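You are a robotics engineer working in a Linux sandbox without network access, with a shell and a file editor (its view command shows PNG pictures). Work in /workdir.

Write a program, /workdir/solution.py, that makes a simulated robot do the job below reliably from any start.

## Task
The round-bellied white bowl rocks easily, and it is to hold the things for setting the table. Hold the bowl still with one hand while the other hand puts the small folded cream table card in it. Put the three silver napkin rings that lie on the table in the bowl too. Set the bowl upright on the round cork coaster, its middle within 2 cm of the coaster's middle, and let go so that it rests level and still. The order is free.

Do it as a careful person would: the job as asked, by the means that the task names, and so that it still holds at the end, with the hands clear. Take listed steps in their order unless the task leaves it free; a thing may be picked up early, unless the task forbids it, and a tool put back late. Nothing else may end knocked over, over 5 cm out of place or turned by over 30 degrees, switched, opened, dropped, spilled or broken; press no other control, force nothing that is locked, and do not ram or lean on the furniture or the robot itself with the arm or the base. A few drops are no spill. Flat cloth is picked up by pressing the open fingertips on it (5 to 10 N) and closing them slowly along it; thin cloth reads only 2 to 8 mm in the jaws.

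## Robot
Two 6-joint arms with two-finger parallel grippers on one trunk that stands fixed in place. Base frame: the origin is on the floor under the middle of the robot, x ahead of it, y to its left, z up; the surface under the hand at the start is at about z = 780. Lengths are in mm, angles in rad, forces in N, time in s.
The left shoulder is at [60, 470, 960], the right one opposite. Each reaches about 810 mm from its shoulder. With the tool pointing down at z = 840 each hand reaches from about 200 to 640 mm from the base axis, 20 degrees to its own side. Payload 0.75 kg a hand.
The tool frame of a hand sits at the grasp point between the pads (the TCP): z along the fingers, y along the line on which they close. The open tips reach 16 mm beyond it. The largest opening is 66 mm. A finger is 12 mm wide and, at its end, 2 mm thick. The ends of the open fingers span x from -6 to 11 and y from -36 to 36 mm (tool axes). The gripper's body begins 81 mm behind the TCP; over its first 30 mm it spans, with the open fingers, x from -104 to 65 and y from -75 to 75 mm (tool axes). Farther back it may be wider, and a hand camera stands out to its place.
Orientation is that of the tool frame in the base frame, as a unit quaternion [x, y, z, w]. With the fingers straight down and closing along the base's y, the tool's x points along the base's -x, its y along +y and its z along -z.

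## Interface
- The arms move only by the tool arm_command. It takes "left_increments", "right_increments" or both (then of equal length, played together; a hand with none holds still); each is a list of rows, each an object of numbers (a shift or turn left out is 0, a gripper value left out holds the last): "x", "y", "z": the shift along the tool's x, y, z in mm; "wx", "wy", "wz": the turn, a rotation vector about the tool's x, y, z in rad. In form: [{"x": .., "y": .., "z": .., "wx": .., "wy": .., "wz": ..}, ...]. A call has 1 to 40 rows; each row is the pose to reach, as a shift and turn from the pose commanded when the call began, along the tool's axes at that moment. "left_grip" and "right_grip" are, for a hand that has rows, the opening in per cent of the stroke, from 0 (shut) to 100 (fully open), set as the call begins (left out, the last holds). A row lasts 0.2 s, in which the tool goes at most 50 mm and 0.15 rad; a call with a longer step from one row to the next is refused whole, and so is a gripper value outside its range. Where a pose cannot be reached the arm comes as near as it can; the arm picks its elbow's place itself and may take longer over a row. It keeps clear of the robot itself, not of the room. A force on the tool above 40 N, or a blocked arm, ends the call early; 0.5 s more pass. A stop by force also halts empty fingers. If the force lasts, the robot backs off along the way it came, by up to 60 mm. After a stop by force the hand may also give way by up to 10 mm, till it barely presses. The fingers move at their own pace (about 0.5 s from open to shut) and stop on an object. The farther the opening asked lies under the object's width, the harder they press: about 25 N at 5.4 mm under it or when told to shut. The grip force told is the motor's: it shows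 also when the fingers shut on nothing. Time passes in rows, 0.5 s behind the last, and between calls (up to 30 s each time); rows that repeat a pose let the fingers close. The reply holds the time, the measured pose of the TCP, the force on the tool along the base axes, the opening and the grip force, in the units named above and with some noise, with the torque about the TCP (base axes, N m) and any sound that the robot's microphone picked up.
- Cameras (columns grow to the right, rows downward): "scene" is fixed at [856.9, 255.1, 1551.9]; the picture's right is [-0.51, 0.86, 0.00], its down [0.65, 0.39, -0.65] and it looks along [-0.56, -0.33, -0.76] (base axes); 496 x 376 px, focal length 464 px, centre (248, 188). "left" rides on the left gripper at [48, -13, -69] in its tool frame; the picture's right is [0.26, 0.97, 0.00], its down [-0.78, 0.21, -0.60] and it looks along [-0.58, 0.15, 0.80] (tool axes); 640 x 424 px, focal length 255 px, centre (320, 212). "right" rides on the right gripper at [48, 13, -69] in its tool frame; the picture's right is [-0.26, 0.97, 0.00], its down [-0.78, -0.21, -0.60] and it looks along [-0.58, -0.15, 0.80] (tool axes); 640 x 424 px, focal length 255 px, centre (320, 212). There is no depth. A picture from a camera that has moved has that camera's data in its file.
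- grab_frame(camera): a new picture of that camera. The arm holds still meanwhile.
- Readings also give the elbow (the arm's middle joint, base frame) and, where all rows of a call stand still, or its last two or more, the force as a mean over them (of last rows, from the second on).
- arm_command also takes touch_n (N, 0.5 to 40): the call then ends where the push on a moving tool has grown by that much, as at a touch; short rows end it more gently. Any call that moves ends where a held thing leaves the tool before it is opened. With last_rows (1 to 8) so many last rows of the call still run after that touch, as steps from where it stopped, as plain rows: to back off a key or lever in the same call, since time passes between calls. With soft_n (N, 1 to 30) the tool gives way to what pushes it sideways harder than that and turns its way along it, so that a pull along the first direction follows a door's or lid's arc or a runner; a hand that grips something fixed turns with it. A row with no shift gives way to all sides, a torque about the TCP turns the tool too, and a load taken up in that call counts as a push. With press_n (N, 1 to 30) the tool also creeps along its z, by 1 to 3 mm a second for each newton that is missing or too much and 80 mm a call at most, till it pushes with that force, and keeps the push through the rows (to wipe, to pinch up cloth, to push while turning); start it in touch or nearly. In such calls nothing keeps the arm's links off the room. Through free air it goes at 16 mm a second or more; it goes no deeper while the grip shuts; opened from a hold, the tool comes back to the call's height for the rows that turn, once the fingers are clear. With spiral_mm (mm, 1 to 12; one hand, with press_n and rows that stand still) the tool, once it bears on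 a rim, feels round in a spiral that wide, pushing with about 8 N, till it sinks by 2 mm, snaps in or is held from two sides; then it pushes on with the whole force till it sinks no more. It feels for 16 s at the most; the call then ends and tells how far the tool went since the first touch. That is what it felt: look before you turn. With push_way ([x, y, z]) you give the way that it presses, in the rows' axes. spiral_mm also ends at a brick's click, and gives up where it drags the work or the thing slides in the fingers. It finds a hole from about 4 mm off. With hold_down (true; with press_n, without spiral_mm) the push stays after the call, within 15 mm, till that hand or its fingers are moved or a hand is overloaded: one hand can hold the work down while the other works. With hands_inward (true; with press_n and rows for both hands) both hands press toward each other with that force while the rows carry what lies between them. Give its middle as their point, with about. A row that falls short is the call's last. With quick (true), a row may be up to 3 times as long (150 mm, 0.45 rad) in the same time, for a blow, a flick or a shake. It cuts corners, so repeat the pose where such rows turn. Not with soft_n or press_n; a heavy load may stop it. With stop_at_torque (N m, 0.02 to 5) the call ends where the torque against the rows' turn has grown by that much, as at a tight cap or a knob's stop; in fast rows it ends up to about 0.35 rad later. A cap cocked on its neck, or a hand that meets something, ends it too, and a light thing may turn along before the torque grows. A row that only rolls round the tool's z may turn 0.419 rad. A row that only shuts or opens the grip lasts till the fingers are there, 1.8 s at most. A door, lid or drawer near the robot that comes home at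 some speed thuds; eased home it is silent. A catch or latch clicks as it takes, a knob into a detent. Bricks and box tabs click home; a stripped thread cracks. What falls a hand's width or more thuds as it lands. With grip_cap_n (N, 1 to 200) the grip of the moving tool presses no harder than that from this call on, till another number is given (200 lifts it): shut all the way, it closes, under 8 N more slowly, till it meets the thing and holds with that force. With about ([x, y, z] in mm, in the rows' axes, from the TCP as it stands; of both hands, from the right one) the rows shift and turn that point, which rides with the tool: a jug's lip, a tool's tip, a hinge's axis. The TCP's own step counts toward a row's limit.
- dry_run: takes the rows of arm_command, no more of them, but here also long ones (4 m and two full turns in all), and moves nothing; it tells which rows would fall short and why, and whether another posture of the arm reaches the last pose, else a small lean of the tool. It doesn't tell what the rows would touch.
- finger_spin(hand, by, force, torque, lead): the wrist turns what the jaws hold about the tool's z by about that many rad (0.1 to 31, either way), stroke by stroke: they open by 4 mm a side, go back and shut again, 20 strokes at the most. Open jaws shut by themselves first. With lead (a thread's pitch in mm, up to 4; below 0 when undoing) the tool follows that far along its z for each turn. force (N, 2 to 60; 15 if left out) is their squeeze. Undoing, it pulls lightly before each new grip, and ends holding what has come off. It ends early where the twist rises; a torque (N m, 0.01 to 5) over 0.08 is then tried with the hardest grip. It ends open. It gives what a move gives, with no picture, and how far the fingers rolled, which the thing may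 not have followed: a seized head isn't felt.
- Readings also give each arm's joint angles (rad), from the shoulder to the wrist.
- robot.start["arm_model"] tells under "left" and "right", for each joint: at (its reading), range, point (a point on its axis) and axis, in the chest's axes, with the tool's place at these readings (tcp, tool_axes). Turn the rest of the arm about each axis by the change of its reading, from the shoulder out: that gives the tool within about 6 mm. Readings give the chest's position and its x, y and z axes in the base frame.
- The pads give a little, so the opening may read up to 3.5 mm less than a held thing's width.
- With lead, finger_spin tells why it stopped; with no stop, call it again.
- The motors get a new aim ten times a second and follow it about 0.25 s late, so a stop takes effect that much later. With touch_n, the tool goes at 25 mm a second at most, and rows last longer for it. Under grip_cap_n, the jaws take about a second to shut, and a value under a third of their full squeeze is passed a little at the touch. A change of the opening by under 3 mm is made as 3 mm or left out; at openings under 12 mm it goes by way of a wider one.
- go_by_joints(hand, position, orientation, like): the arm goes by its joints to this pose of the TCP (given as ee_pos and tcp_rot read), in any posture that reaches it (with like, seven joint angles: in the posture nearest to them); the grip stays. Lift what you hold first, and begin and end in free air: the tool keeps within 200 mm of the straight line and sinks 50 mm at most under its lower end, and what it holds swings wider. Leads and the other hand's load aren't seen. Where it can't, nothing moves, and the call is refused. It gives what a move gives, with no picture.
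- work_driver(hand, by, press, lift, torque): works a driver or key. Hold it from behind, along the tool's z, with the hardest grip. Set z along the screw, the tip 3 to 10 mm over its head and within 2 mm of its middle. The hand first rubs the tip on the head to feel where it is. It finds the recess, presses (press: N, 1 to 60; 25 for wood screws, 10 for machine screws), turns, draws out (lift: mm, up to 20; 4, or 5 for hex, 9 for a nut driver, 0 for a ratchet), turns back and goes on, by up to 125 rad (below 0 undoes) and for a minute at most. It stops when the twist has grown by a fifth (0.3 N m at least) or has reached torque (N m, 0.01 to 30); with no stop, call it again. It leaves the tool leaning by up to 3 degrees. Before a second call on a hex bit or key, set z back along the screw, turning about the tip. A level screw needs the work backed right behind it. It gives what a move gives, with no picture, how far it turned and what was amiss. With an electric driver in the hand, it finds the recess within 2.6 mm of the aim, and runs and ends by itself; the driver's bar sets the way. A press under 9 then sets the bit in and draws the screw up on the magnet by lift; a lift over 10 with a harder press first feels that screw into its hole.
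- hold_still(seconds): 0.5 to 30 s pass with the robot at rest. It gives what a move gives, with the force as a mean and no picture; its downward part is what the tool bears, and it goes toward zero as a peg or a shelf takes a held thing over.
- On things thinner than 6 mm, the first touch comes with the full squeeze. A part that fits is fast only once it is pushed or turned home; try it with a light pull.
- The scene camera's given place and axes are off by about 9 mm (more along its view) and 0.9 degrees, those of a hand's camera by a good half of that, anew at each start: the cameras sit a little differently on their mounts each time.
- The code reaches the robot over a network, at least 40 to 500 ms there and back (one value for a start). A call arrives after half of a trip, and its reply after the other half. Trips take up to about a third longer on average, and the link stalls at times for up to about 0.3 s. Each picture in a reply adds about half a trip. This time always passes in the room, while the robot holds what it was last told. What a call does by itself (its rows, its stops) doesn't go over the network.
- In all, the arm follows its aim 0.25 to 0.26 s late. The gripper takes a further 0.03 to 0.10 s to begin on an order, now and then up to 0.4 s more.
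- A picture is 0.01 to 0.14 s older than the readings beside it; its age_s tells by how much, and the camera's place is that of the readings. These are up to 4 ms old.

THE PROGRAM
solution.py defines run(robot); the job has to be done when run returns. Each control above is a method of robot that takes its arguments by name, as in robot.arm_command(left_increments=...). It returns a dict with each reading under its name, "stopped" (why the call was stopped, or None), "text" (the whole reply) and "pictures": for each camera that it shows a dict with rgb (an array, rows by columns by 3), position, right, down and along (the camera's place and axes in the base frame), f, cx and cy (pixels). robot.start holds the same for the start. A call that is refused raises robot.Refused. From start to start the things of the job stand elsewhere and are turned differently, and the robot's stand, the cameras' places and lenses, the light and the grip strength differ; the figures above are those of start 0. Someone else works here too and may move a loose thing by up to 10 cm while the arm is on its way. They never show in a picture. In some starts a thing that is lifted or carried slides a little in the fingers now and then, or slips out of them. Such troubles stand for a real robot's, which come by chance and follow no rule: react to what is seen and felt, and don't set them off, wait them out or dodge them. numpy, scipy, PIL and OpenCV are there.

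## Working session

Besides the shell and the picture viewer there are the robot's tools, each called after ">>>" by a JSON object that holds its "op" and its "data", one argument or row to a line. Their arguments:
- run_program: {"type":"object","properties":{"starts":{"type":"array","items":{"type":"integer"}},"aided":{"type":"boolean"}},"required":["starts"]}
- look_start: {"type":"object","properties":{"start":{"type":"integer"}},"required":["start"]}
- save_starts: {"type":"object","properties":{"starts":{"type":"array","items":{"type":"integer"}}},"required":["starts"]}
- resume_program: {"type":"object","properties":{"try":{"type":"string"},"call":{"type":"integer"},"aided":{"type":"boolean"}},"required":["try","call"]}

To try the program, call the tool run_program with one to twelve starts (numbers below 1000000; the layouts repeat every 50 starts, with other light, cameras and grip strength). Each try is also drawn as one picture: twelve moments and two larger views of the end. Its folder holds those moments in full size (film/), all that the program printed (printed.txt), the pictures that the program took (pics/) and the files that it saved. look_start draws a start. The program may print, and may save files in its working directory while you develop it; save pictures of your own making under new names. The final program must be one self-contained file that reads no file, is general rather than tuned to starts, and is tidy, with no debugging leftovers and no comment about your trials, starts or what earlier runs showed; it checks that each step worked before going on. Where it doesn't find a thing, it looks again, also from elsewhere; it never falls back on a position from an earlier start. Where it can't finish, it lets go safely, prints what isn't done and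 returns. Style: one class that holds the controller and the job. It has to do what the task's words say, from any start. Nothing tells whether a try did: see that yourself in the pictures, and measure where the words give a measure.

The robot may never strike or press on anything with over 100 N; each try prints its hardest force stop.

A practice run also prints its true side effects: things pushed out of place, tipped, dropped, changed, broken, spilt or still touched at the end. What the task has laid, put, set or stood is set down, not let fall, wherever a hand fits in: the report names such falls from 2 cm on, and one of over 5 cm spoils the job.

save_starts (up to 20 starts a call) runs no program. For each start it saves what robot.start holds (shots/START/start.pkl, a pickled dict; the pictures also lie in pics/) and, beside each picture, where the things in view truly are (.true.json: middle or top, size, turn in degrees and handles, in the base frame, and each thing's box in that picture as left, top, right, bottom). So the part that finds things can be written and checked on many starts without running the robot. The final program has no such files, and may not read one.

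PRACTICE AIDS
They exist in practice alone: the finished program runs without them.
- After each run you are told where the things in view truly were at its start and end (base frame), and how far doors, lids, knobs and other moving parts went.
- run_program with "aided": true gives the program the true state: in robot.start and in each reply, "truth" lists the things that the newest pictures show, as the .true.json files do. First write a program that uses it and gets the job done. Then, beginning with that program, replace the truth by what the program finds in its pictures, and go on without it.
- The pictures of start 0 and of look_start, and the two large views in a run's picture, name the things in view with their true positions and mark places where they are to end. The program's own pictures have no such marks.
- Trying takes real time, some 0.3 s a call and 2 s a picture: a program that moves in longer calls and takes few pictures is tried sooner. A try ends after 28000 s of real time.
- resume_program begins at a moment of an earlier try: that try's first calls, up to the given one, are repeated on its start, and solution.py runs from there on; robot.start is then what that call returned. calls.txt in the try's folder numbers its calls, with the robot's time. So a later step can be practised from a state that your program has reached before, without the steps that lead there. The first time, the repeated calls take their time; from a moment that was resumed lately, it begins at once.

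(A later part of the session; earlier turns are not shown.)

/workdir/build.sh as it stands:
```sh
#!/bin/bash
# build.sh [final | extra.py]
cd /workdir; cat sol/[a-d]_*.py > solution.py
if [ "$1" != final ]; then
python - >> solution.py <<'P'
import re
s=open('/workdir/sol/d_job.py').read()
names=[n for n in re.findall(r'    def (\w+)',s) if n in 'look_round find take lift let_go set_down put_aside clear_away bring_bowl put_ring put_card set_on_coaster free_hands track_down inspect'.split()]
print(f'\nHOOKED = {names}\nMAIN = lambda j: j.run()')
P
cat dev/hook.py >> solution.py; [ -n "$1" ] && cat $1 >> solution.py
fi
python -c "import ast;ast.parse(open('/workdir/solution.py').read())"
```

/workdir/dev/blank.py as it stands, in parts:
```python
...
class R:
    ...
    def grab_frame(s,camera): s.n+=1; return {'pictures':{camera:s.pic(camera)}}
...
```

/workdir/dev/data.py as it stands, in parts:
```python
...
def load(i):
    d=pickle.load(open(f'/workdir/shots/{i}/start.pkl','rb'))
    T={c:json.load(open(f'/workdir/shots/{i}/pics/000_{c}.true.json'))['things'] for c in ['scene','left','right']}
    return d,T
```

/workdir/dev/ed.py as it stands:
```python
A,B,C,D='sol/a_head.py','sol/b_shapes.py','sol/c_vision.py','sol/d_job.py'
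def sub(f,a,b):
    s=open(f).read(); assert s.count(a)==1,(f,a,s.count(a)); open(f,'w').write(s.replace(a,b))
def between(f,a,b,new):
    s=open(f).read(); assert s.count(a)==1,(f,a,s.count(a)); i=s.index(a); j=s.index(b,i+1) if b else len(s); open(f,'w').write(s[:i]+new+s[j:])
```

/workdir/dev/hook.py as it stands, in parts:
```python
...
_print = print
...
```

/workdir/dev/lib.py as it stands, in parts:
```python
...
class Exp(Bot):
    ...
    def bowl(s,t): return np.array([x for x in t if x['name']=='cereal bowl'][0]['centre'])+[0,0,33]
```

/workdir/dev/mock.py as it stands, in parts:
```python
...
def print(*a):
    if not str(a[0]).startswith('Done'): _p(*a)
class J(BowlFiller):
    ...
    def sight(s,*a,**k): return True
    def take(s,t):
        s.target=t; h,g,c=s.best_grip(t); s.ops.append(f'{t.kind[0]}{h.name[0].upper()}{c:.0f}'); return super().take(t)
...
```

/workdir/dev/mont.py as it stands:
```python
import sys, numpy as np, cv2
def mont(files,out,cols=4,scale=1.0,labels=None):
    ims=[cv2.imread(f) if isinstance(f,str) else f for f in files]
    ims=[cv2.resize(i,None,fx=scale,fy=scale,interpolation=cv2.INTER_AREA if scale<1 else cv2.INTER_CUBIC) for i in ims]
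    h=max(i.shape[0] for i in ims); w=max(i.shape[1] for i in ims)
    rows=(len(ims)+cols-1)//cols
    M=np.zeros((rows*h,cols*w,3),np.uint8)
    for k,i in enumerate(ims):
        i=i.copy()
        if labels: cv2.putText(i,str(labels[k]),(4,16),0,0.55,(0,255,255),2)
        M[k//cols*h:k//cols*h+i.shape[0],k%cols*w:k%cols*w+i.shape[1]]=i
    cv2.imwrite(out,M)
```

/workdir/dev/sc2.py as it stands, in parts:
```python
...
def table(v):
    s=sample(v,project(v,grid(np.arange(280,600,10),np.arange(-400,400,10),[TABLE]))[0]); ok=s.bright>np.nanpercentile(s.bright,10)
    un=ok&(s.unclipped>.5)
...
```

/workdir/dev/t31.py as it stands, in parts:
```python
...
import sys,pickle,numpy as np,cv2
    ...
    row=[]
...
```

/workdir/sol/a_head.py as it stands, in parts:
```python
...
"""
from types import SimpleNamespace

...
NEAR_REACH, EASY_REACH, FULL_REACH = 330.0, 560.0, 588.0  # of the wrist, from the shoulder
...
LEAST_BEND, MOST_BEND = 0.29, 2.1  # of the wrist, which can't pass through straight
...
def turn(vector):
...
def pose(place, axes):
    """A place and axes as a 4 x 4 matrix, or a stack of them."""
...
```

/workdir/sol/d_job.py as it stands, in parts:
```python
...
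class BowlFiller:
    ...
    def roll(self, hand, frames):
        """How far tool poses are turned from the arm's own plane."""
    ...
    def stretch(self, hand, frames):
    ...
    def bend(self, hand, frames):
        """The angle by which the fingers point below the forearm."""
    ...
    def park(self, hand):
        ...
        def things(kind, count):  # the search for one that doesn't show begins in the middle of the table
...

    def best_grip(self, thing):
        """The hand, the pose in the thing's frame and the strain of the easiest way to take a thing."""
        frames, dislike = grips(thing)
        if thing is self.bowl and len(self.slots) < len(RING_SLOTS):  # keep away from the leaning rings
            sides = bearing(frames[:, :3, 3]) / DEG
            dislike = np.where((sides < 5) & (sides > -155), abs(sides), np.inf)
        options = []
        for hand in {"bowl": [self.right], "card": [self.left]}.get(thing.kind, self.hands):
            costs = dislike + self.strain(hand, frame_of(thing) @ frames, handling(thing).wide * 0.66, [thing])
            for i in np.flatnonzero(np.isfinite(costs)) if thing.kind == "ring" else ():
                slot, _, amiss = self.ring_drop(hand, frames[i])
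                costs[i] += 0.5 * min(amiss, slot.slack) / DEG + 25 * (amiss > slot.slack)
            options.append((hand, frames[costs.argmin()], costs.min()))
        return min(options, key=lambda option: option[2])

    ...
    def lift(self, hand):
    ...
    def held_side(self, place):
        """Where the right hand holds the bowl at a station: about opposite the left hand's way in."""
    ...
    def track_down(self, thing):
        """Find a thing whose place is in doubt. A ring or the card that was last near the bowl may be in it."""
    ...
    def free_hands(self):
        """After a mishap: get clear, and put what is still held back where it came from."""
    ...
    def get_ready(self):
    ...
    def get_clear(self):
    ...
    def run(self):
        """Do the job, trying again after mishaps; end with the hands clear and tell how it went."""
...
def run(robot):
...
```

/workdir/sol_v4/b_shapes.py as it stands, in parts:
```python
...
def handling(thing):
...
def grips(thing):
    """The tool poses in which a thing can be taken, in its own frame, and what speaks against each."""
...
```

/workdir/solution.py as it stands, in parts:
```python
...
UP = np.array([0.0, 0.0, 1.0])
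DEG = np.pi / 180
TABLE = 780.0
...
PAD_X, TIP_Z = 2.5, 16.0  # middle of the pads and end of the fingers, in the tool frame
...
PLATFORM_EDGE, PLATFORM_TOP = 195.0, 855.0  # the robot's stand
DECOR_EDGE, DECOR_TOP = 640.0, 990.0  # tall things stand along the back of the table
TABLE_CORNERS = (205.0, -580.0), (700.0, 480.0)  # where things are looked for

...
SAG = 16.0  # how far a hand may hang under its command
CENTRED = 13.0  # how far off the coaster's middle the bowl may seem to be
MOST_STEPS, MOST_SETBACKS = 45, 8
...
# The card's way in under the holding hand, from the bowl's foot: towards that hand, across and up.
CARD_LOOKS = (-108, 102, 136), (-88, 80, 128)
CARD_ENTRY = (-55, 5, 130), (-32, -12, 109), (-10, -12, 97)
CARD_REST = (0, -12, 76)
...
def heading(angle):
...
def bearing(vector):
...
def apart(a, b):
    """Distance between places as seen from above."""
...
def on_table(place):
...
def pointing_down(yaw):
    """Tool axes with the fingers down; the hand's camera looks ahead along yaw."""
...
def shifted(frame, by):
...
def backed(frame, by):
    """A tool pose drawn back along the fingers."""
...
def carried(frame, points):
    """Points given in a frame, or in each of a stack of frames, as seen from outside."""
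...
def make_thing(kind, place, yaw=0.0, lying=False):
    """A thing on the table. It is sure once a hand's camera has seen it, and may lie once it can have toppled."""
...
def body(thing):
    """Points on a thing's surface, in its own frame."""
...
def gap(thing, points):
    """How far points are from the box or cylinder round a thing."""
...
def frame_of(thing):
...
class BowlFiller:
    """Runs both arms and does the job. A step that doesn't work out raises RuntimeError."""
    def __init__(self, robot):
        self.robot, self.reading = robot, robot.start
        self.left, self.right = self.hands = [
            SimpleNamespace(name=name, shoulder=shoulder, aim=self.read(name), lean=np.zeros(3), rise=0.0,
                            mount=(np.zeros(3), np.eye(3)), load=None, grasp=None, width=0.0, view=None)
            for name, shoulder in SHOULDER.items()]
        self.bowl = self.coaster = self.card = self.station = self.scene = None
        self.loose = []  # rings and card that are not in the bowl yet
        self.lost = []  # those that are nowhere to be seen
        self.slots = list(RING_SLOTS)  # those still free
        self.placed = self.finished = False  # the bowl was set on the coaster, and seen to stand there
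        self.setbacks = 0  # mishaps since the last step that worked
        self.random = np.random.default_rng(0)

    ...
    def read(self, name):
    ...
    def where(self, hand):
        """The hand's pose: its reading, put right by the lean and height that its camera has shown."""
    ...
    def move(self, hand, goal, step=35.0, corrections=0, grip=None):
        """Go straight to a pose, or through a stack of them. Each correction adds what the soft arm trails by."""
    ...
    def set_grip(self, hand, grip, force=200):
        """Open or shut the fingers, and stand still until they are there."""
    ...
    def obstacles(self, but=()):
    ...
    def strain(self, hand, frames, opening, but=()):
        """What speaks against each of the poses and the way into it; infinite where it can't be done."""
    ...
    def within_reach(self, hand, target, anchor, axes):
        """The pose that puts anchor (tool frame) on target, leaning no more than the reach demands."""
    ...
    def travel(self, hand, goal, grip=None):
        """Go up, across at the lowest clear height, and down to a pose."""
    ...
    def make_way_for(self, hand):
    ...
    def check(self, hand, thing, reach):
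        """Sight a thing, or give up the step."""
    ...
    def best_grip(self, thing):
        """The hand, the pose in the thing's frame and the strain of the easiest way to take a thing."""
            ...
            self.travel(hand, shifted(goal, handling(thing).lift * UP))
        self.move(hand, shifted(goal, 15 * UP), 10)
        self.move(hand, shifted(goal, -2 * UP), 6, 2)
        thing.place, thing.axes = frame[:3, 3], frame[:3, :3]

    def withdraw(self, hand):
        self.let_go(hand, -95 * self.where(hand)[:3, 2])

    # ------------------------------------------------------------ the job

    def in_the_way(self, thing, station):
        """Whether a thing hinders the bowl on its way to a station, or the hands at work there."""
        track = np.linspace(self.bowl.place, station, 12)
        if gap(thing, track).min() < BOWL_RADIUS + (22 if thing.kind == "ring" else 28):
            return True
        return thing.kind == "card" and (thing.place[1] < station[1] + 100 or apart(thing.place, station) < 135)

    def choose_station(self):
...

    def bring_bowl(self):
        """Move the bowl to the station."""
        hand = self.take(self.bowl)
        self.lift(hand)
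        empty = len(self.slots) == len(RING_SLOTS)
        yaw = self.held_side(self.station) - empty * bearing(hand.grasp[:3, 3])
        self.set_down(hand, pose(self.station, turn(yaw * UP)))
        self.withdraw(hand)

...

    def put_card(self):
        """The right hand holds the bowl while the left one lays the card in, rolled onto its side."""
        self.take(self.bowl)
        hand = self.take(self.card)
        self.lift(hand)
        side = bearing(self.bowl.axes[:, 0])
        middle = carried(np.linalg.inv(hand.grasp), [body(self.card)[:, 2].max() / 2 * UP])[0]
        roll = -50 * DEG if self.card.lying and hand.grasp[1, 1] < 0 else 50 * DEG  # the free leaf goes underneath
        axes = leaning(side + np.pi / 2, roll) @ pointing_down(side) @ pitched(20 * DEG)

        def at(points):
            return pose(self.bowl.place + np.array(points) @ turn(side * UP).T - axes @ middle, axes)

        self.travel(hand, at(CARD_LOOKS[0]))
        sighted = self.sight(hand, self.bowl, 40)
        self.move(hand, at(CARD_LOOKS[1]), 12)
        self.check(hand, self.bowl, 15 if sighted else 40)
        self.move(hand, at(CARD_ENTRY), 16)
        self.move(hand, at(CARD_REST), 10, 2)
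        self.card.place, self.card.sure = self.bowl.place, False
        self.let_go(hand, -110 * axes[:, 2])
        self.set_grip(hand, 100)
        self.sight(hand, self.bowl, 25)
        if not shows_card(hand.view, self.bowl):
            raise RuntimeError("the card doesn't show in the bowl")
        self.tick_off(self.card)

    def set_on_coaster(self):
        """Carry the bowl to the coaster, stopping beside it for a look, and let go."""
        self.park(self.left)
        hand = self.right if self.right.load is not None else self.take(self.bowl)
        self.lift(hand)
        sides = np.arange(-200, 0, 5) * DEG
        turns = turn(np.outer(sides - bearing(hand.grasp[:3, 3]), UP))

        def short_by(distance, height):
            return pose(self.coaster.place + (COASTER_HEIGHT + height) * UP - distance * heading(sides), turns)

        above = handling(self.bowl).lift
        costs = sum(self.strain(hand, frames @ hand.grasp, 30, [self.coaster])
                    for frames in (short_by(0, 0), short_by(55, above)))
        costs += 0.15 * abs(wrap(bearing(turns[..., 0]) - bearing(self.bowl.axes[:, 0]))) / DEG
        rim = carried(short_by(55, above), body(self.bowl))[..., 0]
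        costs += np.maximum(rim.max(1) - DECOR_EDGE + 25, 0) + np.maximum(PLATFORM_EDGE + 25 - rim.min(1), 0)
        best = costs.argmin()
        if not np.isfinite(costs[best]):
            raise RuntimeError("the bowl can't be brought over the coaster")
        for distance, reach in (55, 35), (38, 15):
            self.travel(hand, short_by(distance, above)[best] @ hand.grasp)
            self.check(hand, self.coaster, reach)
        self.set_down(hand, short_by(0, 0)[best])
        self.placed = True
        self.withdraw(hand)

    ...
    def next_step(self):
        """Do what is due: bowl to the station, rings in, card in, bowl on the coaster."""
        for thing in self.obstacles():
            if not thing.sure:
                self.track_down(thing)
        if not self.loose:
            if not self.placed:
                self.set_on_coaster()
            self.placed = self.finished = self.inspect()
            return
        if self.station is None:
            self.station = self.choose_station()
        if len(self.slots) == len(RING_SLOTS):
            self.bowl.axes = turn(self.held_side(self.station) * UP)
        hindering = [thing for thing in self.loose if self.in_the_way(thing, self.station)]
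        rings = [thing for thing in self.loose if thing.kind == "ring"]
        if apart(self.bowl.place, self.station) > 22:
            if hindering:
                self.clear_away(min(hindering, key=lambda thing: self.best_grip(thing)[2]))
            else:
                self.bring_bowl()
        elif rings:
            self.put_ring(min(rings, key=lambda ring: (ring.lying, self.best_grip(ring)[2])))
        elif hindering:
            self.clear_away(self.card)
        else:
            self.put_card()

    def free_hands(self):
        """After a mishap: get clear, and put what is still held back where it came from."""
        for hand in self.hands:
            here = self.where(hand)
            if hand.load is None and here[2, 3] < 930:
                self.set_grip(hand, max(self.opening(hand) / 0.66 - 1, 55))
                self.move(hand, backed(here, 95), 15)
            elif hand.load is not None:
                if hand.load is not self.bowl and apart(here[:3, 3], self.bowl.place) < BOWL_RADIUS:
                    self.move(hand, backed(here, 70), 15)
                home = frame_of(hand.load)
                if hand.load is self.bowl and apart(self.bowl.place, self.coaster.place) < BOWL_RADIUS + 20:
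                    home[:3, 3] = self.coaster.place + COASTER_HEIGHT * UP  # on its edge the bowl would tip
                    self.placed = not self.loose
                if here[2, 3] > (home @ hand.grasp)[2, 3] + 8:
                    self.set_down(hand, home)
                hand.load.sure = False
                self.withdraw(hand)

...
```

```bash
cd /workdir; python - <<'P'
exec(open('dev/ed.py').read())
sub(A,"CARD_LOOKS = (-108, 102, 136), (-88, 80, 128)\n","CARD_LOOKS = (-90, 145, 132), (-70, 118, 126), (-55, 5, 130)\n")
sub(A,"""TABLE_CORNERS =""","""OPEN_TABLE = np.array([390.0, 260.0, TABLE])  # where a thing can be gripped whichever way it is turned
TABLE_CORNERS =""")
sub(A,"""CENTRED = 13.0""","""NUDGE = 70.0  # how far a thing is pushed at a time
CENTRED = 13.0""")
sub(D,"""        sighted = self.sight(hand, self.bowl, 40)
        self.move(hand, at(CARD_LOOKS[1]), 12)
        self.check(hand, self.bowl, 15 if sighted else 40)
""","""        sightings = int(self.sight(hand, self.bowl, 40))
        for look in CARD_LOOKS[1:]:
            if sightings < 2:
                self.move(hand, at(look), 12)
                sightings += self.sight(hand, self.bowl, 15 if sightings else 40)
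        if not sightings:
            raise RuntimeError("the bowl can't be seen past the card")
""")
sub(D,"""    # ------------------------------------------------------------ the job
""","""    def best_push(self, thing):
        \"\"\"The hand, its first and last pose from the thing's place, and the cost of the best push to open table.\"\"\"
        points, options = body(thing) @ thing.axes.T, []
        for way in heading(np.arange(0, 360, 15) * DEG):
            end, back = thing.place + NUDGE * way, (points @ way).min()
            clear = all(gap(other, end + points).min() > 5 for other in self.obstacles([thing]))
            for hand in self.hands:
                axes = pointing_down(bearing(thing.place - hand.shoulder))
                frames = np.array([self.within_reach(hand, place + 8 * UP + ahead * way, [PAD_X, 0, TIP_Z], axes)
                                   for place, ahead in ((thing.place, back - 32), (end, back - 10))])
                cost = self.strain(hand, frames[:1], 0)[0] + self.strain(hand, frames[1:], 0, [thing])[0]
                cost += 2 * apart(end, OPEN_TABLE) if clear and end[0] > PLATFORM_EDGE + 90 else np.inf
                options.append((hand, shifted(frames, -thing.place), cost))
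        return min(options, key=lambda option: option[2])

    def nudge(self, thing):
        \"\"\"Push a ring or the card that can't be gripped where it is a little way, with the fingers shut.\"\"\"
        hand, (first, last), cost = self.best_push(thing)
        thing.sure = np.isfinite(cost)
        if not thing.sure:
            raise RuntimeError(f"no hand can get at the {thing.kind}")
        self.make_way_for(hand)
        self.travel(hand, backed(shifted(first, thing.place), 100), grip=100)
        self.check(hand, thing, 35)
        thing.sure, thing.may_lie = False, True
        self.set_grip(hand, 0)
        self.move(hand, backed(shifted(first, thing.place), 20), 15)
        self.move(hand, shifted(first, thing.place), 8, 1)
        self.move(hand, shifted(last, thing.place), 8, 1)
        self.move(hand, backed(shifted(self.where(hand), 0.2 * (first - last)[:3, 3]), 10), 15)
        self.move(hand, backed(self.where(hand), 90), 15)
        thing.place = on_table(thing.place + 0.7 * (last - first)[:3, 3])

    # ------------------------------------------------------------ the job
""")
sub(D,'''    def bring_bowl(self):
        """Move the bowl to the station."""
        hand = self.take(self.bowl)
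''','''    def bring_bowl(self, bowl):
        """Move the bowl to the station."""
        hand = self.take(bowl)
''')
s=open(D).read(); i=s.index('    def put_card(self):'); j=s.index('    def set_on_coaster')
s=s[:i]+s[i:j].replace('put_card(self)','put_card(self, card)').replace('self.card','card')+s[j:]; open(D,'w').write(s)
between(D,"""        if apart(self.bowl.place, self.station) > 22:""","""    def free_hands""","""        if apart(self.bowl.place, self.station) > 22:
            step, due = (self.clear_away, hindering) if hindering else (self.bring_bowl, [self.bowl])
        elif rings:
            step, due = self.put_ring, [ring for ring in rings if not ring.lying] or rings
        else:
            step, due = self.clear_away if hindering else self.put_card, [self.card]
        strains = [self.best_grip(thing)[2] for thing in due]
        thing = due[np.argmin(strains)]
        if thing is not self.bowl and not np.isfinite(min(strains)):
            step = self.nudge
        step(thing)

""")
P
sed -i "s/track_down inspect'/track_down inspect nudge'/" build.sh; ./build.sh; awk 'length>120' solution.py | grep -v "_say\|LOG\|HOOKED\|ex = \|b = \[t\|_calls" | head; python dev/mock.py "range(40)" | awk '{print $NF, $(NF-1), $(NF-2), $(NF-3), $(NF-4), $1}' | sort -k5n | head -5
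cat >> dev/t31.py <<'P'
P
cat > dev/t32.py <<'P'
# lying/standing card: number of nudges until it can be gripped (ideal pushes); x = stuck
import sys,pickle,time,numpy as np,cv2
src=''.join(open(f'/workdir/sol/{n}.py').read() for n in 'a_head b_shapes c_vision d_job'.split()); exec(src)
st=pickle.load(open('/workdir/shots/0/start.pkl','rb'))
j=BowlFiller(SimpleNamespace(start=st)); j.bowl=make_thing('bowl',[360,-20,780]); j.coaster=make_thing('coaster',[450,-340,780])
kind,lying=sys.argv[1],int(sys.argv[2])
for x in range(260,581,50):
    row=[]
    for y in range(-120,301,60):
        s=''
        for yaw in range(0,360,45):
            j.card=make_thing(kind,[x,y,780],yaw*DEG,lying); j.loose=[j.card]
            if gap(j.bowl,carried(frame_of(j.card),body(j.card))).min()<=0: s+='.'; continue
            for n in range(7):
                if np.isfinite(j.best_grip(j.card)[2]): s+=str(n); break
                h,(a,b),c=j.best_push(j.card)
                if not np.isfinite(c): s+='x'; break
                d=(b-a)[:3,3]*[1,1,0]; j.card.place=j.card.place+NUDGE*d/np.linalg.norm(d)
            else: s+='L'
        row.append(s)
    print(x,*row)
P
time python dev/t32.py card 1; python dev/t32.py card 0
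```

```text
put_asid 0.4 585 clear_aw 4 36
put_asid 0.48 585 clear_aw 6 0
put_asid 0.24 585 put_asid 9 24
put_card 0.45 595 put_card 12 20
put_ring 0.63 584 put_ring 13 10
260 0xxxxxxx ........ ........ .xxx.x00 0xxx0000 00xx0000 00xx0000 00xx0000
310 ...x...4 ........ ........ ........ 00000000 00000000 00000000 00000000
360 ........ ........ ........ ........ 00000200 00000000 00000000 00000000
410 .2...x.. ........ ........ ........ 00001100 00000100 00000000 00000000
460 216LLL21 ........ ........ .006.200 00001200 00000100 00000000 00000000
510 11xLLx21 101LLL50 000LxL20 000x2xx0 00000210 00000110 00000010 00000020
560 221xxxxx 01013xx0 0001Lxx0 00001xx0 00000xx0 00000xx0 00000xx0 000000x0
260 xx0xxx0x ..xx..xx ..x...x. 000x000x 000x000x 000x000x 000x000x 000x000x
310 x..xx..x ........ ........ ........ 00000000 00000000 00010001 00010001
360 x...x... ........ ........ ........ 00000000 00000000 00000000 00000000
410 xx..xx.. ........ ........ ........ 00000000 00000000 00000000 00000000
460 3L243L24 .xx..xx. ..x...x. 10001000 00000000 00000000 00000000 00000000
510 5x225x22 1x111x11 xx20xx20 03000300 00000000 00000000 00000000 00000000
560 xxxxxxxx 2x222x22 1x111x11 0xx00xx0 0x000x00 00000000 00000000 00000000
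real	0m58.051s
user	0m57.082s
sys	0m0.079s
```

```bash
cd /workdir; cat > dev/t33.py <<'P'
import sys,pickle,time,numpy as np,cv2
sys.path.insert(0,'/workdir/dev'); from st import things
src=''.join(open(f'/workdir/sol/{n}.py').read() for n in 'a_head b_shapes c_vision d_job'.split()); exec(src)
T=[things(i) for i in range(40)]
print(sorted((round(t['card'][0]),round(t['card'][1]),round(t['yaw']/DEG%180),round(t['card'][0]-45*abs(np.cos(t['yaw']))-23*abs(np.sin(t['yaw'])))) for t in T)[:16])
st=pickle.load(open('/workdir/shots/0/start.pkl','rb'))
j=BowlFiller(SimpleNamespace(start=st)); j.bowl=make_thing('bowl',[480,-220,780]); j.coaster=make_thing('coaster',[450,-440,780])
for x in (255,270,285,300,320,350,400,460,500):
    row=[]
    for y in range(-100,301,80):
        s=''
        for yaw in range(0,180,10):
            j.card=make_thing('card',[x,y,780],yaw*DEG); j.loose=[j.card]
            if np.isfinite(j.best_grip(j.card)[2]): s+='.'; continue
            F=frame_of(j.card)@grips(j.card)[0]; h=j.left; i=abs(j.roll(h,F)).argmin(); F=F[i:i+1]
            s+='s' if j.stretch(h,F)>FULL_REACH else 'b' if j.bend(h,F)<LEAST_BEND else 'B' if j.bend(h,backed(F,115))>MOST_BEND else 'r'
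        row.append(s)
    print(x,*row)
P
python dev/t33.py
```

```text
[(256, 14, 85, 229), (259, 84, 79, 228), (266, 155, 80, 236), (270, 224, 19, 220), (281, 140, 15, 232), (286, 5, 143, 236), (286, 40, 22, 236), (288, 31, 8, 240), (288, 71, 119, 246), (293, 89, 108, 257), (296, 176, 69, 258), (300, 4, 31, 250), (300, 64, 36, 250), (302, 85, 97, 274), (304, 31, 145, 254), (307, 48, 8, 259)]
255 .sss........rrrrr. ............rrrrr. ............rrrr.. ............rrrrr. ............bbbrr. ............bbbbb.
270 .sss.............. .................. .................. .................. ............bbb... ............bbbbb.
285 sssss............. .................. .................. .................. .............b.... .............bbbb.
300 sssss............. .................. .................. .................. .................. .............bbbb.
320 ssssss............ .................. .................. .................. .................. ..............bbb.
350 sssssss..........s .................. .................. .................. .................. ...............b..
400 ssssssssss.....sss ...ss............. .................. .................. .................. ..................
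460 ssssssssssssssssss .sssssss.......... .................. .................. .................. ..................
500 ssssssssssssssssss ssssssssss.......s ....sss........... .................. .................. ..................
```

```bash
cd /workdir; python - <<'P'
exec(open('dev/ed.py').read())
sub(D,'''    def best_grip(self, thing):
        """The hand, the pose in the thing's frame and the strain of the easiest way to take a thing."""
        frames, dislike = grips(thing)
''','''    def best_grip(self, thing, shift=0.0):
        """The hand, the pose in the thing's frame and the strain of the easiest way to take a thing."""
        frames, dislike = grips(thing)
        poses = shifted(frame_of(thing) @ frames, shift)
''')
sub(D,"self.strain(hand, frame_of(thing) @ frames, handling(thing).wide * 0.66, [thing])","self.strain(hand, poses, handling(thing).wide * 0.66, [thing])")
between(D,"    def best_push","    def nudge",'''    def best_push(self, thing):
        """The hand, its first and last pose from the thing's place, and the cost of the most helpful push."""
        points, options = body(thing) @ thing.axes.T, []
        for way in heading(np.arange(0, 360, 15) * DEG):
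            end, back = thing.place + NUDGE * way, (points @ way).min()
            gaps = [gap(other, end + points).min() for other in self.obstacles([thing])]
            hindrance = 2 * apart(end, OPEN_TABLE) + min(self.best_grip(thing, NUDGE * way)[2], 300)
            if min(gaps) < 5 or end[0] < max(PLATFORM_EDGE + 80, min(thing.place[0], PLATFORM_EDGE + 120)):
                hindrance = np.inf
            for hand in self.hands:
                axes = pointing_down(bearing(thing.place - hand.shoulder))
                frames = np.array([self.within_reach(hand, place + 8 * UP + ahead * way, [PAD_X, 0, TIP_Z], axes)
                                   for place, ahead in ((thing.place, back - 32), (end, back - 10))])
                strain = self.strain(hand, frames[:1], 0)[0] + self.strain(hand, frames[1:], 0, [thing])[0]
                options.append((hand, shifted(frames, -thing.place), hindrance + strain))
        return min(options, key=lambda option: option[2])

''')
P
sed -i 's/range(-120,301,60)/range(0,301,60)/' dev/t32.py; time python dev/t32.py card 1; python dev/t32.py card 0; grep -n "#39\|#40\|c13[3-6]" runs/043_start129/trace.txt | cut -c1-140
```

```text
260 ........ .222.100 01220000 00220000 00220000 00220000
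310 ........ ........ 00000000 00000000 00000000 00000000
360 ........ ........ 00000200 00000000 00000000 00000000
410 ........ ........ 00001100 00000100 00000000 00000000
460 ........ .006.200 00001200 00000100 00000000 00000000
510 0004xL20 00012x10 00000210 00000110 00000010 00000020
560 0001Lxx0 00001xx0 00000xx0 00000xx0 00000xx0 000000x0
260 ..x...x. 00010001 00010001 00010001 00010001 00020002
310 ........ ........ 00000000 00000000 00010001 00010001
360 ........ ........ 00000000 00000000 00000000 00000000
410 ........ ........ 00000000 00000000 00000000 00000000
460 ..x...x. 10001000 00000000 00000000 00000000 00000000
510 xx20xx20 03000300 00000000 00000000 00000000 00000000
560 1x111x11 0xx00xx0 0x000x00 00000000 00000000 00000000
199: 244.9 c133       cmd l 5 [363.  -0. 839.] o 53.1 F [ 2. -1.  4.]
200: 247.5 c134       cmd l 10 [360. -11. 943.] o 53.1 F [-5.  8. -7.]
201: 250.4 c135   TRUE after bowl [358. -24. 814.] tilt 0 ring[ -6. -11. 802.]t0 ring[-22.  16. 816.]t57 ring[ 27.  22. 819.]t29
202: 250.4 c136     seek #40 bowl 25 q1.00 s0.78 [352. -27. 780.] d [-1. -0.  0.] tilt [ 0. -0.] 0.0s
203: 250.4 c136      shows_ring True
204: 250.4 c136 put_card
205: 250.4 c136 take bowl[352. -27.]
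real	0m27.456s
user	0m26.892s
sys	0m0.101s
```

```bash
cd /workdir; cat dev/x_lie.py; python - <<'P'
import pickle,base64,subprocess
L=pickle.load(open('/workdir/runs/043_start129/log2.pkl','rb')); l=L[40]; print(l['call'])
blob=base64.b64encode(pickle.dumps((l['hands'],l['r']))).decode()
open('/tmp/extra.py','w').write(f'''
import base64
BowlFiller.read0=BowlFiller.read
BowlFiller.read=lambda s,n: s.read0(n) if n+'_ee_pos' in s.reading else np.eye(4)
def MAIN(j):
    H,r=pickle.loads(base64.b64decode("{blob}")); j.reading=r
    for h in j.hands: vars(h).update(vars(H[h.name]))
    j.bowl=make_thing('bowl',[352,-27,780]); j.station=np.array([360.,-20,780]); j.bowl.axes=turn(j.held_side(j.station)*UP); j.bowl.sure=True
    j.card=make_thing('card',[455,85,780]); j.loose=[j.card]; j.slots=[]; j.coaster=make_thing('coaster',[384,-424,780]); j.coaster.sure=True
    j.get_ready=lambda: None
    j.run()
''')
subprocess.run(['/workdir/build.sh','/tmp/extra.py'])
P
```

```text
_S=SimpleNamespace(done=False)
def _cardtruth(j):
    t=[t for t in j.robot.grab_frame(camera='scene')['truth'] if t['name']=='table card']
    return f"{np.array(t[0]['centre'])} y{t[0]['yaw']:.0f} t{t[0]['tilt']}" if t else 'unseen'
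_pc=BowlFiller.put_card
def _pc2(s):
    if _S.done: return _pc(s)
    rng=np.random.default_rng(int(abs(s.robot.start['left_ee_pos'][2])*10))
    h=s.take(s.card); s.lift(h)
    for _ in range(500):
        F=pose([rng.uniform(330,430),rng.uniform(130,200),855],pointing_down(rng.uniform(-3.1,3.1))@turn([rng.choice([-1,1])*78*DEG,0,0]))
        if s.strain(h,F[None],50)[0]<35 and .5<s.bend(h,F)<1.9: break
    s.travel(h,shifted(F,40*UP)); s.move(h,F); _S.done=True
    h.load=None; s.set_grip(h,80); s.move(h,shifted(F,70*UP)); s.card.place=on_table(F[:3,3]); s.card.sure=False; s.park(h)
    _print('dropped at ->',_cardtruth(s))
BowlFiller.put_card=_pc2
136
```

>>> {"op": "resume_program", "data": {
  "try": "043_start129",
  "call": 136,
  "aided": true
}}

```text
start 129: the program ran to its end; ended at 390 s after 71 calls; force stops 0; side effects: none; picture: runs/044_start129/film.png
truly, at the start (base frame, mm): cereal bowl middle [512.0, -164.0, 814.0], turned -40.0 degrees; table card middle [330.0, -54.0, 808.0], turned 76.0 degrees; bowl top [512.0, -164.0, 788.0], turned -40.0 degrees; napkin ring middle [432.0, 2.0, 794.0], turned -170.0 degrees; napkin ring middle [351.0, 144.0, 794.0], turned 14.0 degrees; napkin ring middle [448.0, 237.0, 794.0], turned -101.0 degrees; coaster top [384.0, -424.0, 786.0], turned -19.0 degrees; coaster middle [384.0, -424.0, 783.0], turned -19.0 degrees; dark carved bookend middle [739.0, 74.0, 878.0], turned -180.0 degrees
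truly, at the end (base frame, mm): cereal bowl middle [378.0, -427.0, 820.0], turned -28.0 degrees; table card middle [366.0, -431.0, 845.0], turned 104.0 degrees; bowl top [378.0, -427.0, 794.0], turned -28.0 degrees; napkin ring middle [367.0, -422.0, 808.0], turned 154.0 degrees; napkin ring middle [392.0, -403.0, 822.0], turned -72.0 degrees; napkin ring middle [402.0, -451.0, 825.0], turned -117.0 degrees; coaster top [384.0, -424.0, 786.0], turned -19.0 degrees; coaster middle [384.0, -424.0, 783.0], turned -19.0 degrees; shed antler middle [591.0, 662.0, 861.0], turned 84.0 degrees; medium white pumpkin middle [645.0, 365.0, 833.0], turned -172.0 degrees
c20 Mishap: no hand can get at the card.
c58 Mishap: the bowl slid in the right hand.
```

```bash
cd /workdir; head -75 runs/044_start129/trace.txt | grep -v "let_go\|lift\|find" | cut -c1-130; python dev/v.py 044_start129 "[0,1,2,3,4,5,6,7,8,9]" 5 0.42
```

```text
 250.4 c  0 track_down card[455.  85.]
 250.4 c  0 look_round card[455.  85.]
 250.4 c  1       cmd l 13 [426. 110. 981.] o 65.9 F [ 8. -8. -2.]
 255.2 c  2     seek #0 card 135 q0.46 s1.00 [464.  91. 765.] d [  9.   6. -15.] tilt [3. 4.] 0.9s
 255.2 c  2     seek #0 cardL 135 q0.93 s1.00 [457.  84. 781.] d [ 2. -1.  1.] tilt [-1.  1.] 1.4s
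 255.2 c  2 nudge card[454.  80.]
 255.2 c  3       cmd l 5 [470.  36. 912.] o 65.9 F [ 2. -2.  6.]
 260.4 c  4     seek #1 cardL 35 q0.94 s0.45 [460.  85. 783.] d [6. 6. 3.] tilt [-2.  2.] 0.1s
 260.4 c  5       cmd l 5 [470.  36. 908.] o 0.0 F [ 2. -1.  4.]
 263.4 c  6       cmd l 7 [492.  19. 833.] o 0.0 F [-14.  17.   3.]
 265.8 c  7       cmd l 5 [496.  10. 810.] o 0.0 F [-16.  17.   3.]
 267.6 c  8       cmd l 12 [452.  84. 797.] o 0.0 F [ 2. -2. -3.]
 270.9 c  9       cmd l 3 [461.  70. 811.] o 0.0 F [-17.  17.   2.]
 272.4 c 10       cmd l 8 [460.  71. 882.] o 0.0 F [-1.  2. -9.]
 275.0 c 10 track_down card[427. 134.]
 275.0 c 10 look_round card[427. 134.]
 275.0 c 11       cmd l 6 [400. 160. 989.] o 65.9 F [ 14. -14.   1.]
 277.0 c 12     seek #2 card 135 q0.30 s1.00 [458.  93. 775.] d [ 30. -41.  -5.] tilt [ 0. -1.] 0.7s
 277.0 c 12     seek #2 cardL 135 q0.93 s1.00 [463.  98. 778.] d [ 35. -36.  -2.] tilt [ 1. -1.] 1.0s
 277.0 c 12 put_card card[466. 101.]
 277.0 c 12 take bowl[352. -27.]
 277.0 c 13       cmd l 10 [ 292.  422. 1003.] o 65.9 F [11. -3.  3.]
 282.4 c 14       cmd r 11 [ 387. -122.  948.] o 36.8 F [-15. -12.  -3.]
 285.8 c 15       cmd r 2 [ 386. -110.  920.] o 36.8 F [3. 2. 7.]
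 287.0 c 16     seek #3 bowl 35 q1.00 s0.46 [363. -17. 783.] d [11. 10.  3.] tilt [-1.  1.] 0.2s
 287.0 c 17       cmd r 5 [388. -94. 874.] o 36.8 F [3. 4. 6.]
 289.7 c 18     seek #4 bowl 15 q1.00 s0.36 [362. -20. 780.] d [-0.  0. -0.] tilt [ 0. -0.] 0.0s
 289.7 c 19       cmd r 5 [388. -86. 839.] o 36.8 F [4. 2. 6.]
 292.2 c 20       cmd r 5 [388. -86. 839.] o 10.9 F [-0. -2.  5.]
 294.3 c 20 take card[466. 101.]
 294.3 c 20 PRINT Mishap: no hand can get at the card.
 294.3 c 20 free_hands
 294.3 c 21   TRUE before bowl bowl [358. -24. 814.] tilt 0 ring[ -6. -11. 802.]t0 ring[-22.  16. 816.]t57 ring[ 26.  23. 819.]t29
 294.3 c 22       cmd r 5 [387. -86. 838.] o 27.8 F [-1. -1.  5.]
 297.0 c 23       cmd r 8 [ 391. -108.  910.] o 27.8 F [ -1.  -0. -10.]
 299.6 c 24   TRUE after bowl [358. -24. 814.] tilt 0 ring[ -6. -11. 802.]t0 ring[-22.  16. 816.]t57 ring[ 26.  23. 819.]t29
 299.6 c 24 track_down bowl[362. -20.]
 299.6 c 24 look_round bowl[362. -20.]
 299.6 c 25       cmd r 8 [338. -54. 992.] o 65.9 F [-13. -19.  -7.]
 302.7 c 26     seek #7 bowl 135 q1.00 s0.90 [355. -20. 779.] d [-7. -0. -1.] tilt [-0. -0.] 1.4s
 302.7 c 26     seek #7 cardL 45 q0.92 s1.00 [482. 111. 781.] d [16. 10.  1.] tilt [-1.  2.] 0.3s
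 302.7 c 26 put_card card[475. 106.]
 302.7 c 26 take bowl[356. -20.]
 302.7 c 27       cmd r 8 [ 389. -112.  928.] o 36.8 F [16. 14.  0.]
 307.5 c 28       cmd r 3 [ 390. -105.  912.] o 36.8 F [3. 2. 6.]
 309.0 c 29     seek #8 bowl 35 q1.00 s0.43 [359. -22. 786.] d [ 3. -2.  6.] tilt [ 1. -1.] 0.2s
 309.0 c 30       cmd r 4 [387. -97. 869.] o 36.8 F [-13. -11.   0.]
 311.5 c 31     seek #9 bowl 15 q0.90 s0.29 [362. -20. 780.] d [-0.  0. -0.] tilt [0. 0.] 0.0s
 311.5 c 32       cmd r 5 [387. -85. 840.] o 36.8 F [-11. -13.   3.]
 314.2 c 33       cmd r 5 [388. -84. 840.] o 10.6 F [-4. -6.  4.]
 316.3 c 33 take card[475. 106.]
 316.3 c 34       cmd l 11 [384. 119. 916.] o 38.1 F [-5. 12. -0.]
 319.5 c 35       cmd l 3 [406. 116. 888.] o 38.1 F [-7. 10.  2.]
 321.0 c 36     seek #10 cardL 35 q0.64 s0.95 [464. 111. 769.] d [-11.   5. -11.] tilt [-2. -1.] 0.1s
 321.0 c 37       cmd l 5 [427. 116. 838.] o 38.1 F [-7. 10.  4.]
 323.6 c 38     seek #11 cardL 15 q0.66 s0.88 [469. 108. 780.] d [ 2.  1. -0.] tilt [ 1. -0.] 0.0s
 323.6 c 39       cmd l 5 [450. 117. 812.] o 38.1 F [-9.  8.  5.]
 326.1 c 40       cmd l 5 [458. 121. 817.] o 2.6 F [-4.  8.  9.]
 330.0 c 41       cmd l 5 [455. 124. 838.] o 0.0 F [-1.  1. -8.]
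 331.9 c 42       cmd l 9 [456. 123. 918.] o 0.0 F [ 6. -6. -7.]
 334.6 c 43     seek #12 bowl 40 q0.43 s0.14 [342. -21. 777.] d [-19.  -2.  -3.] tilt [-1. -1.] 0.2s
 334.6 c 44       cmd l 4 [437.  97. 926.] o 0.0 F [-6. 12.  1.]
 337.1 c 45     seek #13 bowl 40 q0.78 s0.39 [343. -23. 776.] d [-18.  -3.  -4.] tilt [ 0. -2.] 0.2s
 337.1 c 46       cmd l 12 [323.  44. 923.] o 0.0 F [-2. 14.  1.]
 341.1 c 47     seek #14 bowl 15 q0.97 s0.39 [346. -20. 782.] d [-2.  2.  2.] tilt [-0. -1.] 0.0s
 341.1 c 48       cmd l 7 [319.  -5. 892.] o 0.0 F [-4. 16.  2.]
 344.0 c 49       cmd l 4 [323. -17. 868.] o 0.0 F [-3.  4.  4.]
 345.8 c 50   TRUE before card bowl [359. -20. 814.] tilt 0 card[  1. -12. 851.]t108 ring[ -6. -11. 802.]t0 ring[-23.  16. 816.]t5
 345.8 c 51       cmd l 5 [324. -17. 868.] o 23.0 F [-2.  3.  2.]
```

View /workdir/dev/m.png

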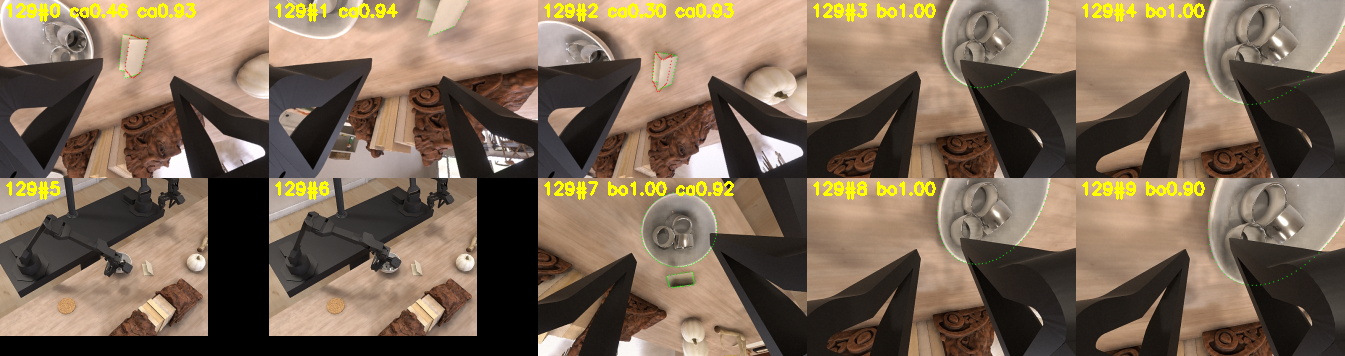

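```bash
cd /workdir; python - <<'P'
exec(open('dev/ed.py').read())
between(D,"            for hand in self.hands:\n                axes = pointing_down(bearing(thing.place - hand.shoulder))","    # ------------------------------------------------------------ the job",'''            tips = thing.place + 10 * UP + np.outer([back - 32, back - 10 + NUDGE], way)
            for hand, axes in product(self.hands, pointing_down(bearing(way) + np.array([0, np.pi]))):
                frames = np.array([self.within_reach(hand, tip, [PAD_X, 0, TIP_Z], axes) for tip in tips])
                strain = self.strain(hand, frames[:1], 25)[0] + self.strain(hand, frames[1:], 25, [thing])[0]
                options.append((hand, shifted(frames, -thing.place), hindrance + strain))
        return min(options, key=lambda option: option[2])

    def nudge(self, thing):
        """Push a ring or the card that can't be gripped where it is a little way, with two fingertips."""
        hand, frames, cost = self.best_push(thing)
        thing.sure = np.isfinite(cost)
        if not thing.sure:
            raise RuntimeError(f"no hand can get at the {thing.kind}")
        self.make_way_for(hand)
        self.travel(hand, backed(shifted(frames[1], thing.place), 115), grip=100)
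        self.check(hand, thing, 35)
        first, last = shifted(frames, thing.place)
        stroke = (last - first)[:3, 3]
        thing.place, thing.sure, thing.may_lie = on_table(thing.place + 0.7 * stroke), False, True
        self.move(hand, backed(first, 100), grip=36)
        self.move(hand, backed(first, 20), 15)
        self.move(hand, first, 8, 1)
        self.move(hand, last, 8, 1)
        self.move(hand, shifted(self.where(hand), 12 * UP - 0.2 * stroke), 15)
        self.move(hand, backed(self.where(hand), 90), 15)

''')
sub(A,"from types import","from itertools import product\nfrom types import")
P
cat > dev/x_nudge.py <<'P'
def _truth(j,name,near):
    t=[t for t in j.robot.grab_frame(camera='scene')['truth'] if t['name']==name]
    t=min(t,key=lambda t:apart(t['centre'],near)); return f"{np.array(t['centre'])} y{t['yaw']:.0f} t{t['tilt']}"
def _try(j,th,name):
    for _ in range(2):
        try:
            for o in j.obstacles():
                if not o.sure: j.track_down(o)
            j.get_clear(); a=_truth(j,name,th.place); h,F,c=j.best_push(th); j.nudge(th); j.get_clear()
            _print(th.kind,th.lying,h.name,round(c),(F[1]-F[0])[:2,3],a,'->',_truth(j,name,th.place)); return
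        except RuntimeError as e: _print(e); j.free_hands()
def MAIN(s):
    s.get_ready()
    _try(s,s.loose[0],'napkin ring'); _try(s,s.card,'table card'); s.track_down(s.card)
    rng=np.random.default_rng(int(abs(s.robot.start['left_ee_pos'][2])*10))
    h=s.take(s.card); s.lift(h)
    for _ in range(1500):
        F=pose([rng.uniform(330,480),rng.uniform(60,200),855],pointing_down(rng.uniform(-3.1,3.1))@turn([rng.choice([-1,1])*78*DEG,0,0]))
        if s.strain(h,F[None],50)[0]<35 and .5<s.bend(h,F)<1.9 and min(apart(o.place,F[:3,3]) for o in s.obstacles([s.card]))>95: break
    else: return
    s.travel(h,shifted(F,40*UP)); s.move(h,F)
    h.load=None; s.set_grip(h,80); s.move(h,shifted(F,70*UP)); s.card.place=on_table(F[:3,3]); s.card.sure=False; s.park(h)
    _try(s,s.card,'table card'); _try(s,s.card,'table card')
P
python dev/t32.py card 1; ./build.sh dev/x_nudge.py
```

```text
260 ........ .xxx.x00 0xxx0000 00xx0000 00xx0000 00xx0000
310 ........ ........ 00000000 00000000 00000000 00000000
360 ........ ........ 00000200 00000000 00000000 00000000
410 ........ ........ 00001100 00000100 00000000 00000000
460 ........ .001.200 00001200 00000100 00000000 00000000
510 00025xx0 00014x10 00000210 00000110 00000010 00000010
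560 00012x60 00001Lx0 00000240 000002L0 000001x0 000000x0
```

>>> {"op": "run_program", "data": {
  "starts": [2,19,28],
  "aided": true
}}

```text
start 2: the program ran to its end; ended at 115 s after 64 calls; force stops 0; side effects: tent card is still touched; picture: runs/045_start2/film.png
truly, at the start (base frame, mm): cereal bowl middle [427.0, -31.0, 814.0], turned -30.0 degrees; table card middle [281.0, 140.0, 808.0], turned 15.0 degrees; bowl top [427.0, -31.0, 788.0], turned -30.0 degrees; napkin ring middle [413.0, 209.0, 794.0], turned -51.0 degrees; napkin ring middle [305.0, 357.0, 794.0], turned 121.0 degrees; napkin ring middle [520.0, 177.0, 794.0], turned 33.0 degrees; coaster top [512.0, -292.0, 786.0], turned 55.0 degrees; coaster middle [512.0, -292.0, 783.0], turned 55.0 degrees
truly, at the end (base frame, mm): cereal bowl middle [427.0, -31.0, 814.0], turned -30.0 degrees; table card middle [292.0, 194.0, 835.0], turned -11.0 degrees; bowl top [427.0, -31.0, 788.0], turned -30.0 degrees; napkin ring middle [413.0, 209.0, 794.0], turned -51.0 degrees; napkin ring middle [336.0, 306.0, 794.0], turned 120.0 degrees; napkin ring middle [520.0, 177.0, 794.0], turned 33.0 degrees; coaster top [512.0, -292.0, 786.0], turned 55.0 degrees; coaster middle [512.0, -292.0, 783.0], turned 55.0 degrees; green candle lighter middle [675.0, -627.0, 790.0], turned 0.0 degrees
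truly, parts that move: lighter gas slider slides from 0 (shut) to 12 (open) mm: 0 at the start, 0 to 0 on the way, 0 at the end; lighter trigger slides from 0 (shut) to 9 (open) mm: -0 at the start, -0 to -0 on the way, -0 at the end
ring False left 128 [ 46. -80.] [305. 357. 794.] y121 t0 -> [336. 306. 794.] y120 t0
card False left 261 [24. 89.] [281. 140. 808.] y15 t0 -> [294. 189. 808.] y-12 t0

start 19: the program ran to its end; ended at 79 s after 49 calls; force stops 0; side effects: table card was let fall 3 cm into its place; picture: runs/045_start19/film.png
truly, at the start (base frame, mm): cereal bowl middle [440.0, -88.0, 814.0], turned -87.0 degrees; table card middle [270.0, 224.0, 808.0], turned 19.0 degrees; bowl top [440.0, -88.0, 788.0], turned -87.0 degrees; napkin ring middle [565.0, 68.0, 794.0], turned 150.0 degrees; napkin ring middle [304.0, 307.0, 794.0], turned 20.0 degrees; napkin ring middle [439.0, 202.0, 794.0], turned -52.0 degrees; coaster top [438.0, -301.0, 786.0], turned 91.0 degrees; coaster middle [438.0, -301.0, 783.0], turned 91.0 degrees; medium white pumpkin middle [645.0, 465.0, 833.0], turned -172.0 degrees; dark carved bookend middle [739.0, 174.0, 878.0], turned -180.0 degrees; thin coverless book middle [743.0, -89.0, 865.0], turned 0.0 degrees; glue-stained coverless book middle [741.0, -60.0, 860.0], turned 0.0 degrees; tall coverless book middle [743.0, -28.0, 864.0], turned 0.0 degrees
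truly, at the end (base frame, mm): cereal bowl middle [440.0, -88.0, 814.0], turned -87.0 degrees; table card middle [290.0, 175.0, 808.0], turned 32.0 degrees; bowl top [440.0, -88.0, 788.0], turned -87.0 degrees; napkin ring middle [565.0, 68.0, 794.0], turned 150.0 degrees; napkin ring middle [393.0, 249.0, 794.0], turned -49.0 degrees; coaster top [438.0, -301.0, 786.0], turned 91.0 degrees; coaster middle [438.0, -301.0, 783.0], turned 91.0 degrees; dark carved bookend middle [739.0, 174.0, 878.0], turned -180.0 degrees; medium white pumpkin middle [645.0, 465.0, 833.0], turned -172.0 degrees; green candle lighter middle [675.0, -627.0, 790.0], turned 0.0 degrees; short tan coverless book middle [742.0, 34.0, 853.0], turned 0.0 degrees
truly, parts that move: lighter gas slider slides from 0 (shut) to 12 (open) mm: 0 at the start, 0 to 0 on the way, 0 at the end; lighter trigger slides from 0 (shut) to 9 (open) mm: -0 at the start, -0 to -0 on the way, -0 at the end
ring False left 26 [-65.  65.] [439. 202. 794.] y-52 t0 -> [393. 249. 794.] y-49 t0
card False left 323 [ 46. -80.] [270. 224. 808.] y19 t0 -> [292. 180. 808.] y29 t0
^^^^^^^
  File "solution.py", line 693, in travel
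    self.move(hand, high[1], grip=grip)
    ~~~~~~~~~^^^^^^^^^^^^^^^^^^^^^^^^^^
  File "solution.py", line 625, in move
    self.command(hand, np.concatenate([*legs, aims[-1:]]), grip)
    ~~~~~~~~~~~~^^^^^^^^^^^^^^^^^^^^^^^^^^^^^^^^^^^^^^^^^^^^^^^^
  File "solution.py", line 595, in command
    self.check_load(each, each is hand and "left the tool" in str(trouble))
    ~~~~~~~~~~~~~~~^^^^^^^^^^^^^^^^^^^^^^^^^^^^^^^^^^^^^^^^^^^^^^^^^^^^^^^^
  File "solution.py", line 609, in check_load
    raise RuntimeError(f"the {thing.kind} {'slipped out of' if gone else 'slid in'} the {hand.name} hand")
RuntimeError: the card slipped out of the left hand

start 28: the program ran to its end; ended at 94 s after 44 calls; force stops 0; side effects: table card was let fall 4 cm into its place; picture: runs/045_start28/film.png
truly, at the start (base frame, mm): cereal bowl middle [535.0, -47.0, 814.0], turned -33.0 degrees; table card middle [393.0, 214.0, 808.0], turned 132.0 degrees; bowl top [535.0, -47.0, 788.0], turned -33.0 degrees; napkin ring middle [622.0, 113.0, 794.0], turned 86.0 degrees; napkin ring middle [302.0, 298.0, 794.0], turned 84.0 degrees; napkin ring middle [626.0, 232.0, 794.0], turned 79.0 degrees; coaster top [525.0, -283.0, 786.0], turned 17.0 degrees; coaster middle [525.0, -283.0, 783.0], turned 17.0 degrees
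truly, at the end (base frame, mm): cereal bowl middle [535.0, -47.0, 814.0], turned -33.0 degrees; table card middle [355.0, 192.0, 808.0], turned 127.0 degrees; bowl top [535.0, -47.0, 788.0], turned -33.0 degrees; napkin ring middle [622.0, 113.0, 794.0], turned 86.0 degrees; napkin ring middle [302.0, 298.0, 794.0], turned 84.0 degrees; napkin ring middle [626.0, 232.0, 794.0], turned 79.0 degrees; coaster top [525.0, -283.0, 786.0], turned 17.0 degrees; coaster middle [525.0, -283.0, 783.0], turned 17.0 degrees; dark carved bookend middle [789.0, 174.0, 878.0], turned -180.0 degrees; short tan coverless book middle [792.0, 34.0, 853.0], turned 0.0 degrees; medium white pumpkin middle [695.0, 465.0, 833.0], turned -172.0 degrees; short pale coverless book middle [793.0, 1.0, 854.0], turned 0.0 degrees
truly, parts that move: lighter trigger slides from 0 (shut) to 9 (open) mm: -0 at the start, -0 to -0 on the way, -0 at the end
no hand can get at the ring
no hand can get at the ring
card False left 89 [24. 89.] [393. 214. 808.] y132 t0 -> [415. 258. 808.] y133 t0
^^^^^^^
  File "solution.py", line 693, in travel
    self.move(hand, high[1], grip=grip)
    ~~~~~~~~~^^^^^^^^^^^^^^^^^^^^^^^^^^
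  File "solution.py", line 625, in move
    self.command(hand, np.concatenate([*legs, aims[-1:]]), grip)
    ~~~~~~~~~~~~^^^^^^^^^^^^^^^^^^^^^^^^^^^^^^^^^^^^^^^^^^^^^^^^
  File "solution.py", line 595, in command
    self.check_load(each, each is hand and "left the tool" in str(trouble))
    ~~~~~~~~~~~~~~~^^^^^^^^^^^^^^^^^^^^^^^^^^^^^^^^^^^^^^^^^^^^^^^^^^^^^^^^
  File "solution.py", line 609, in check_load
    raise RuntimeError(f"the {thing.kind} {'slipped out of' if gone else 'slid in'} the {hand.name} hand")
RuntimeError: the card slipped out of the left hand
```

```bash
cd /workdir; ./build.sh /tmp/extra.py
```

```text
(no output)
```

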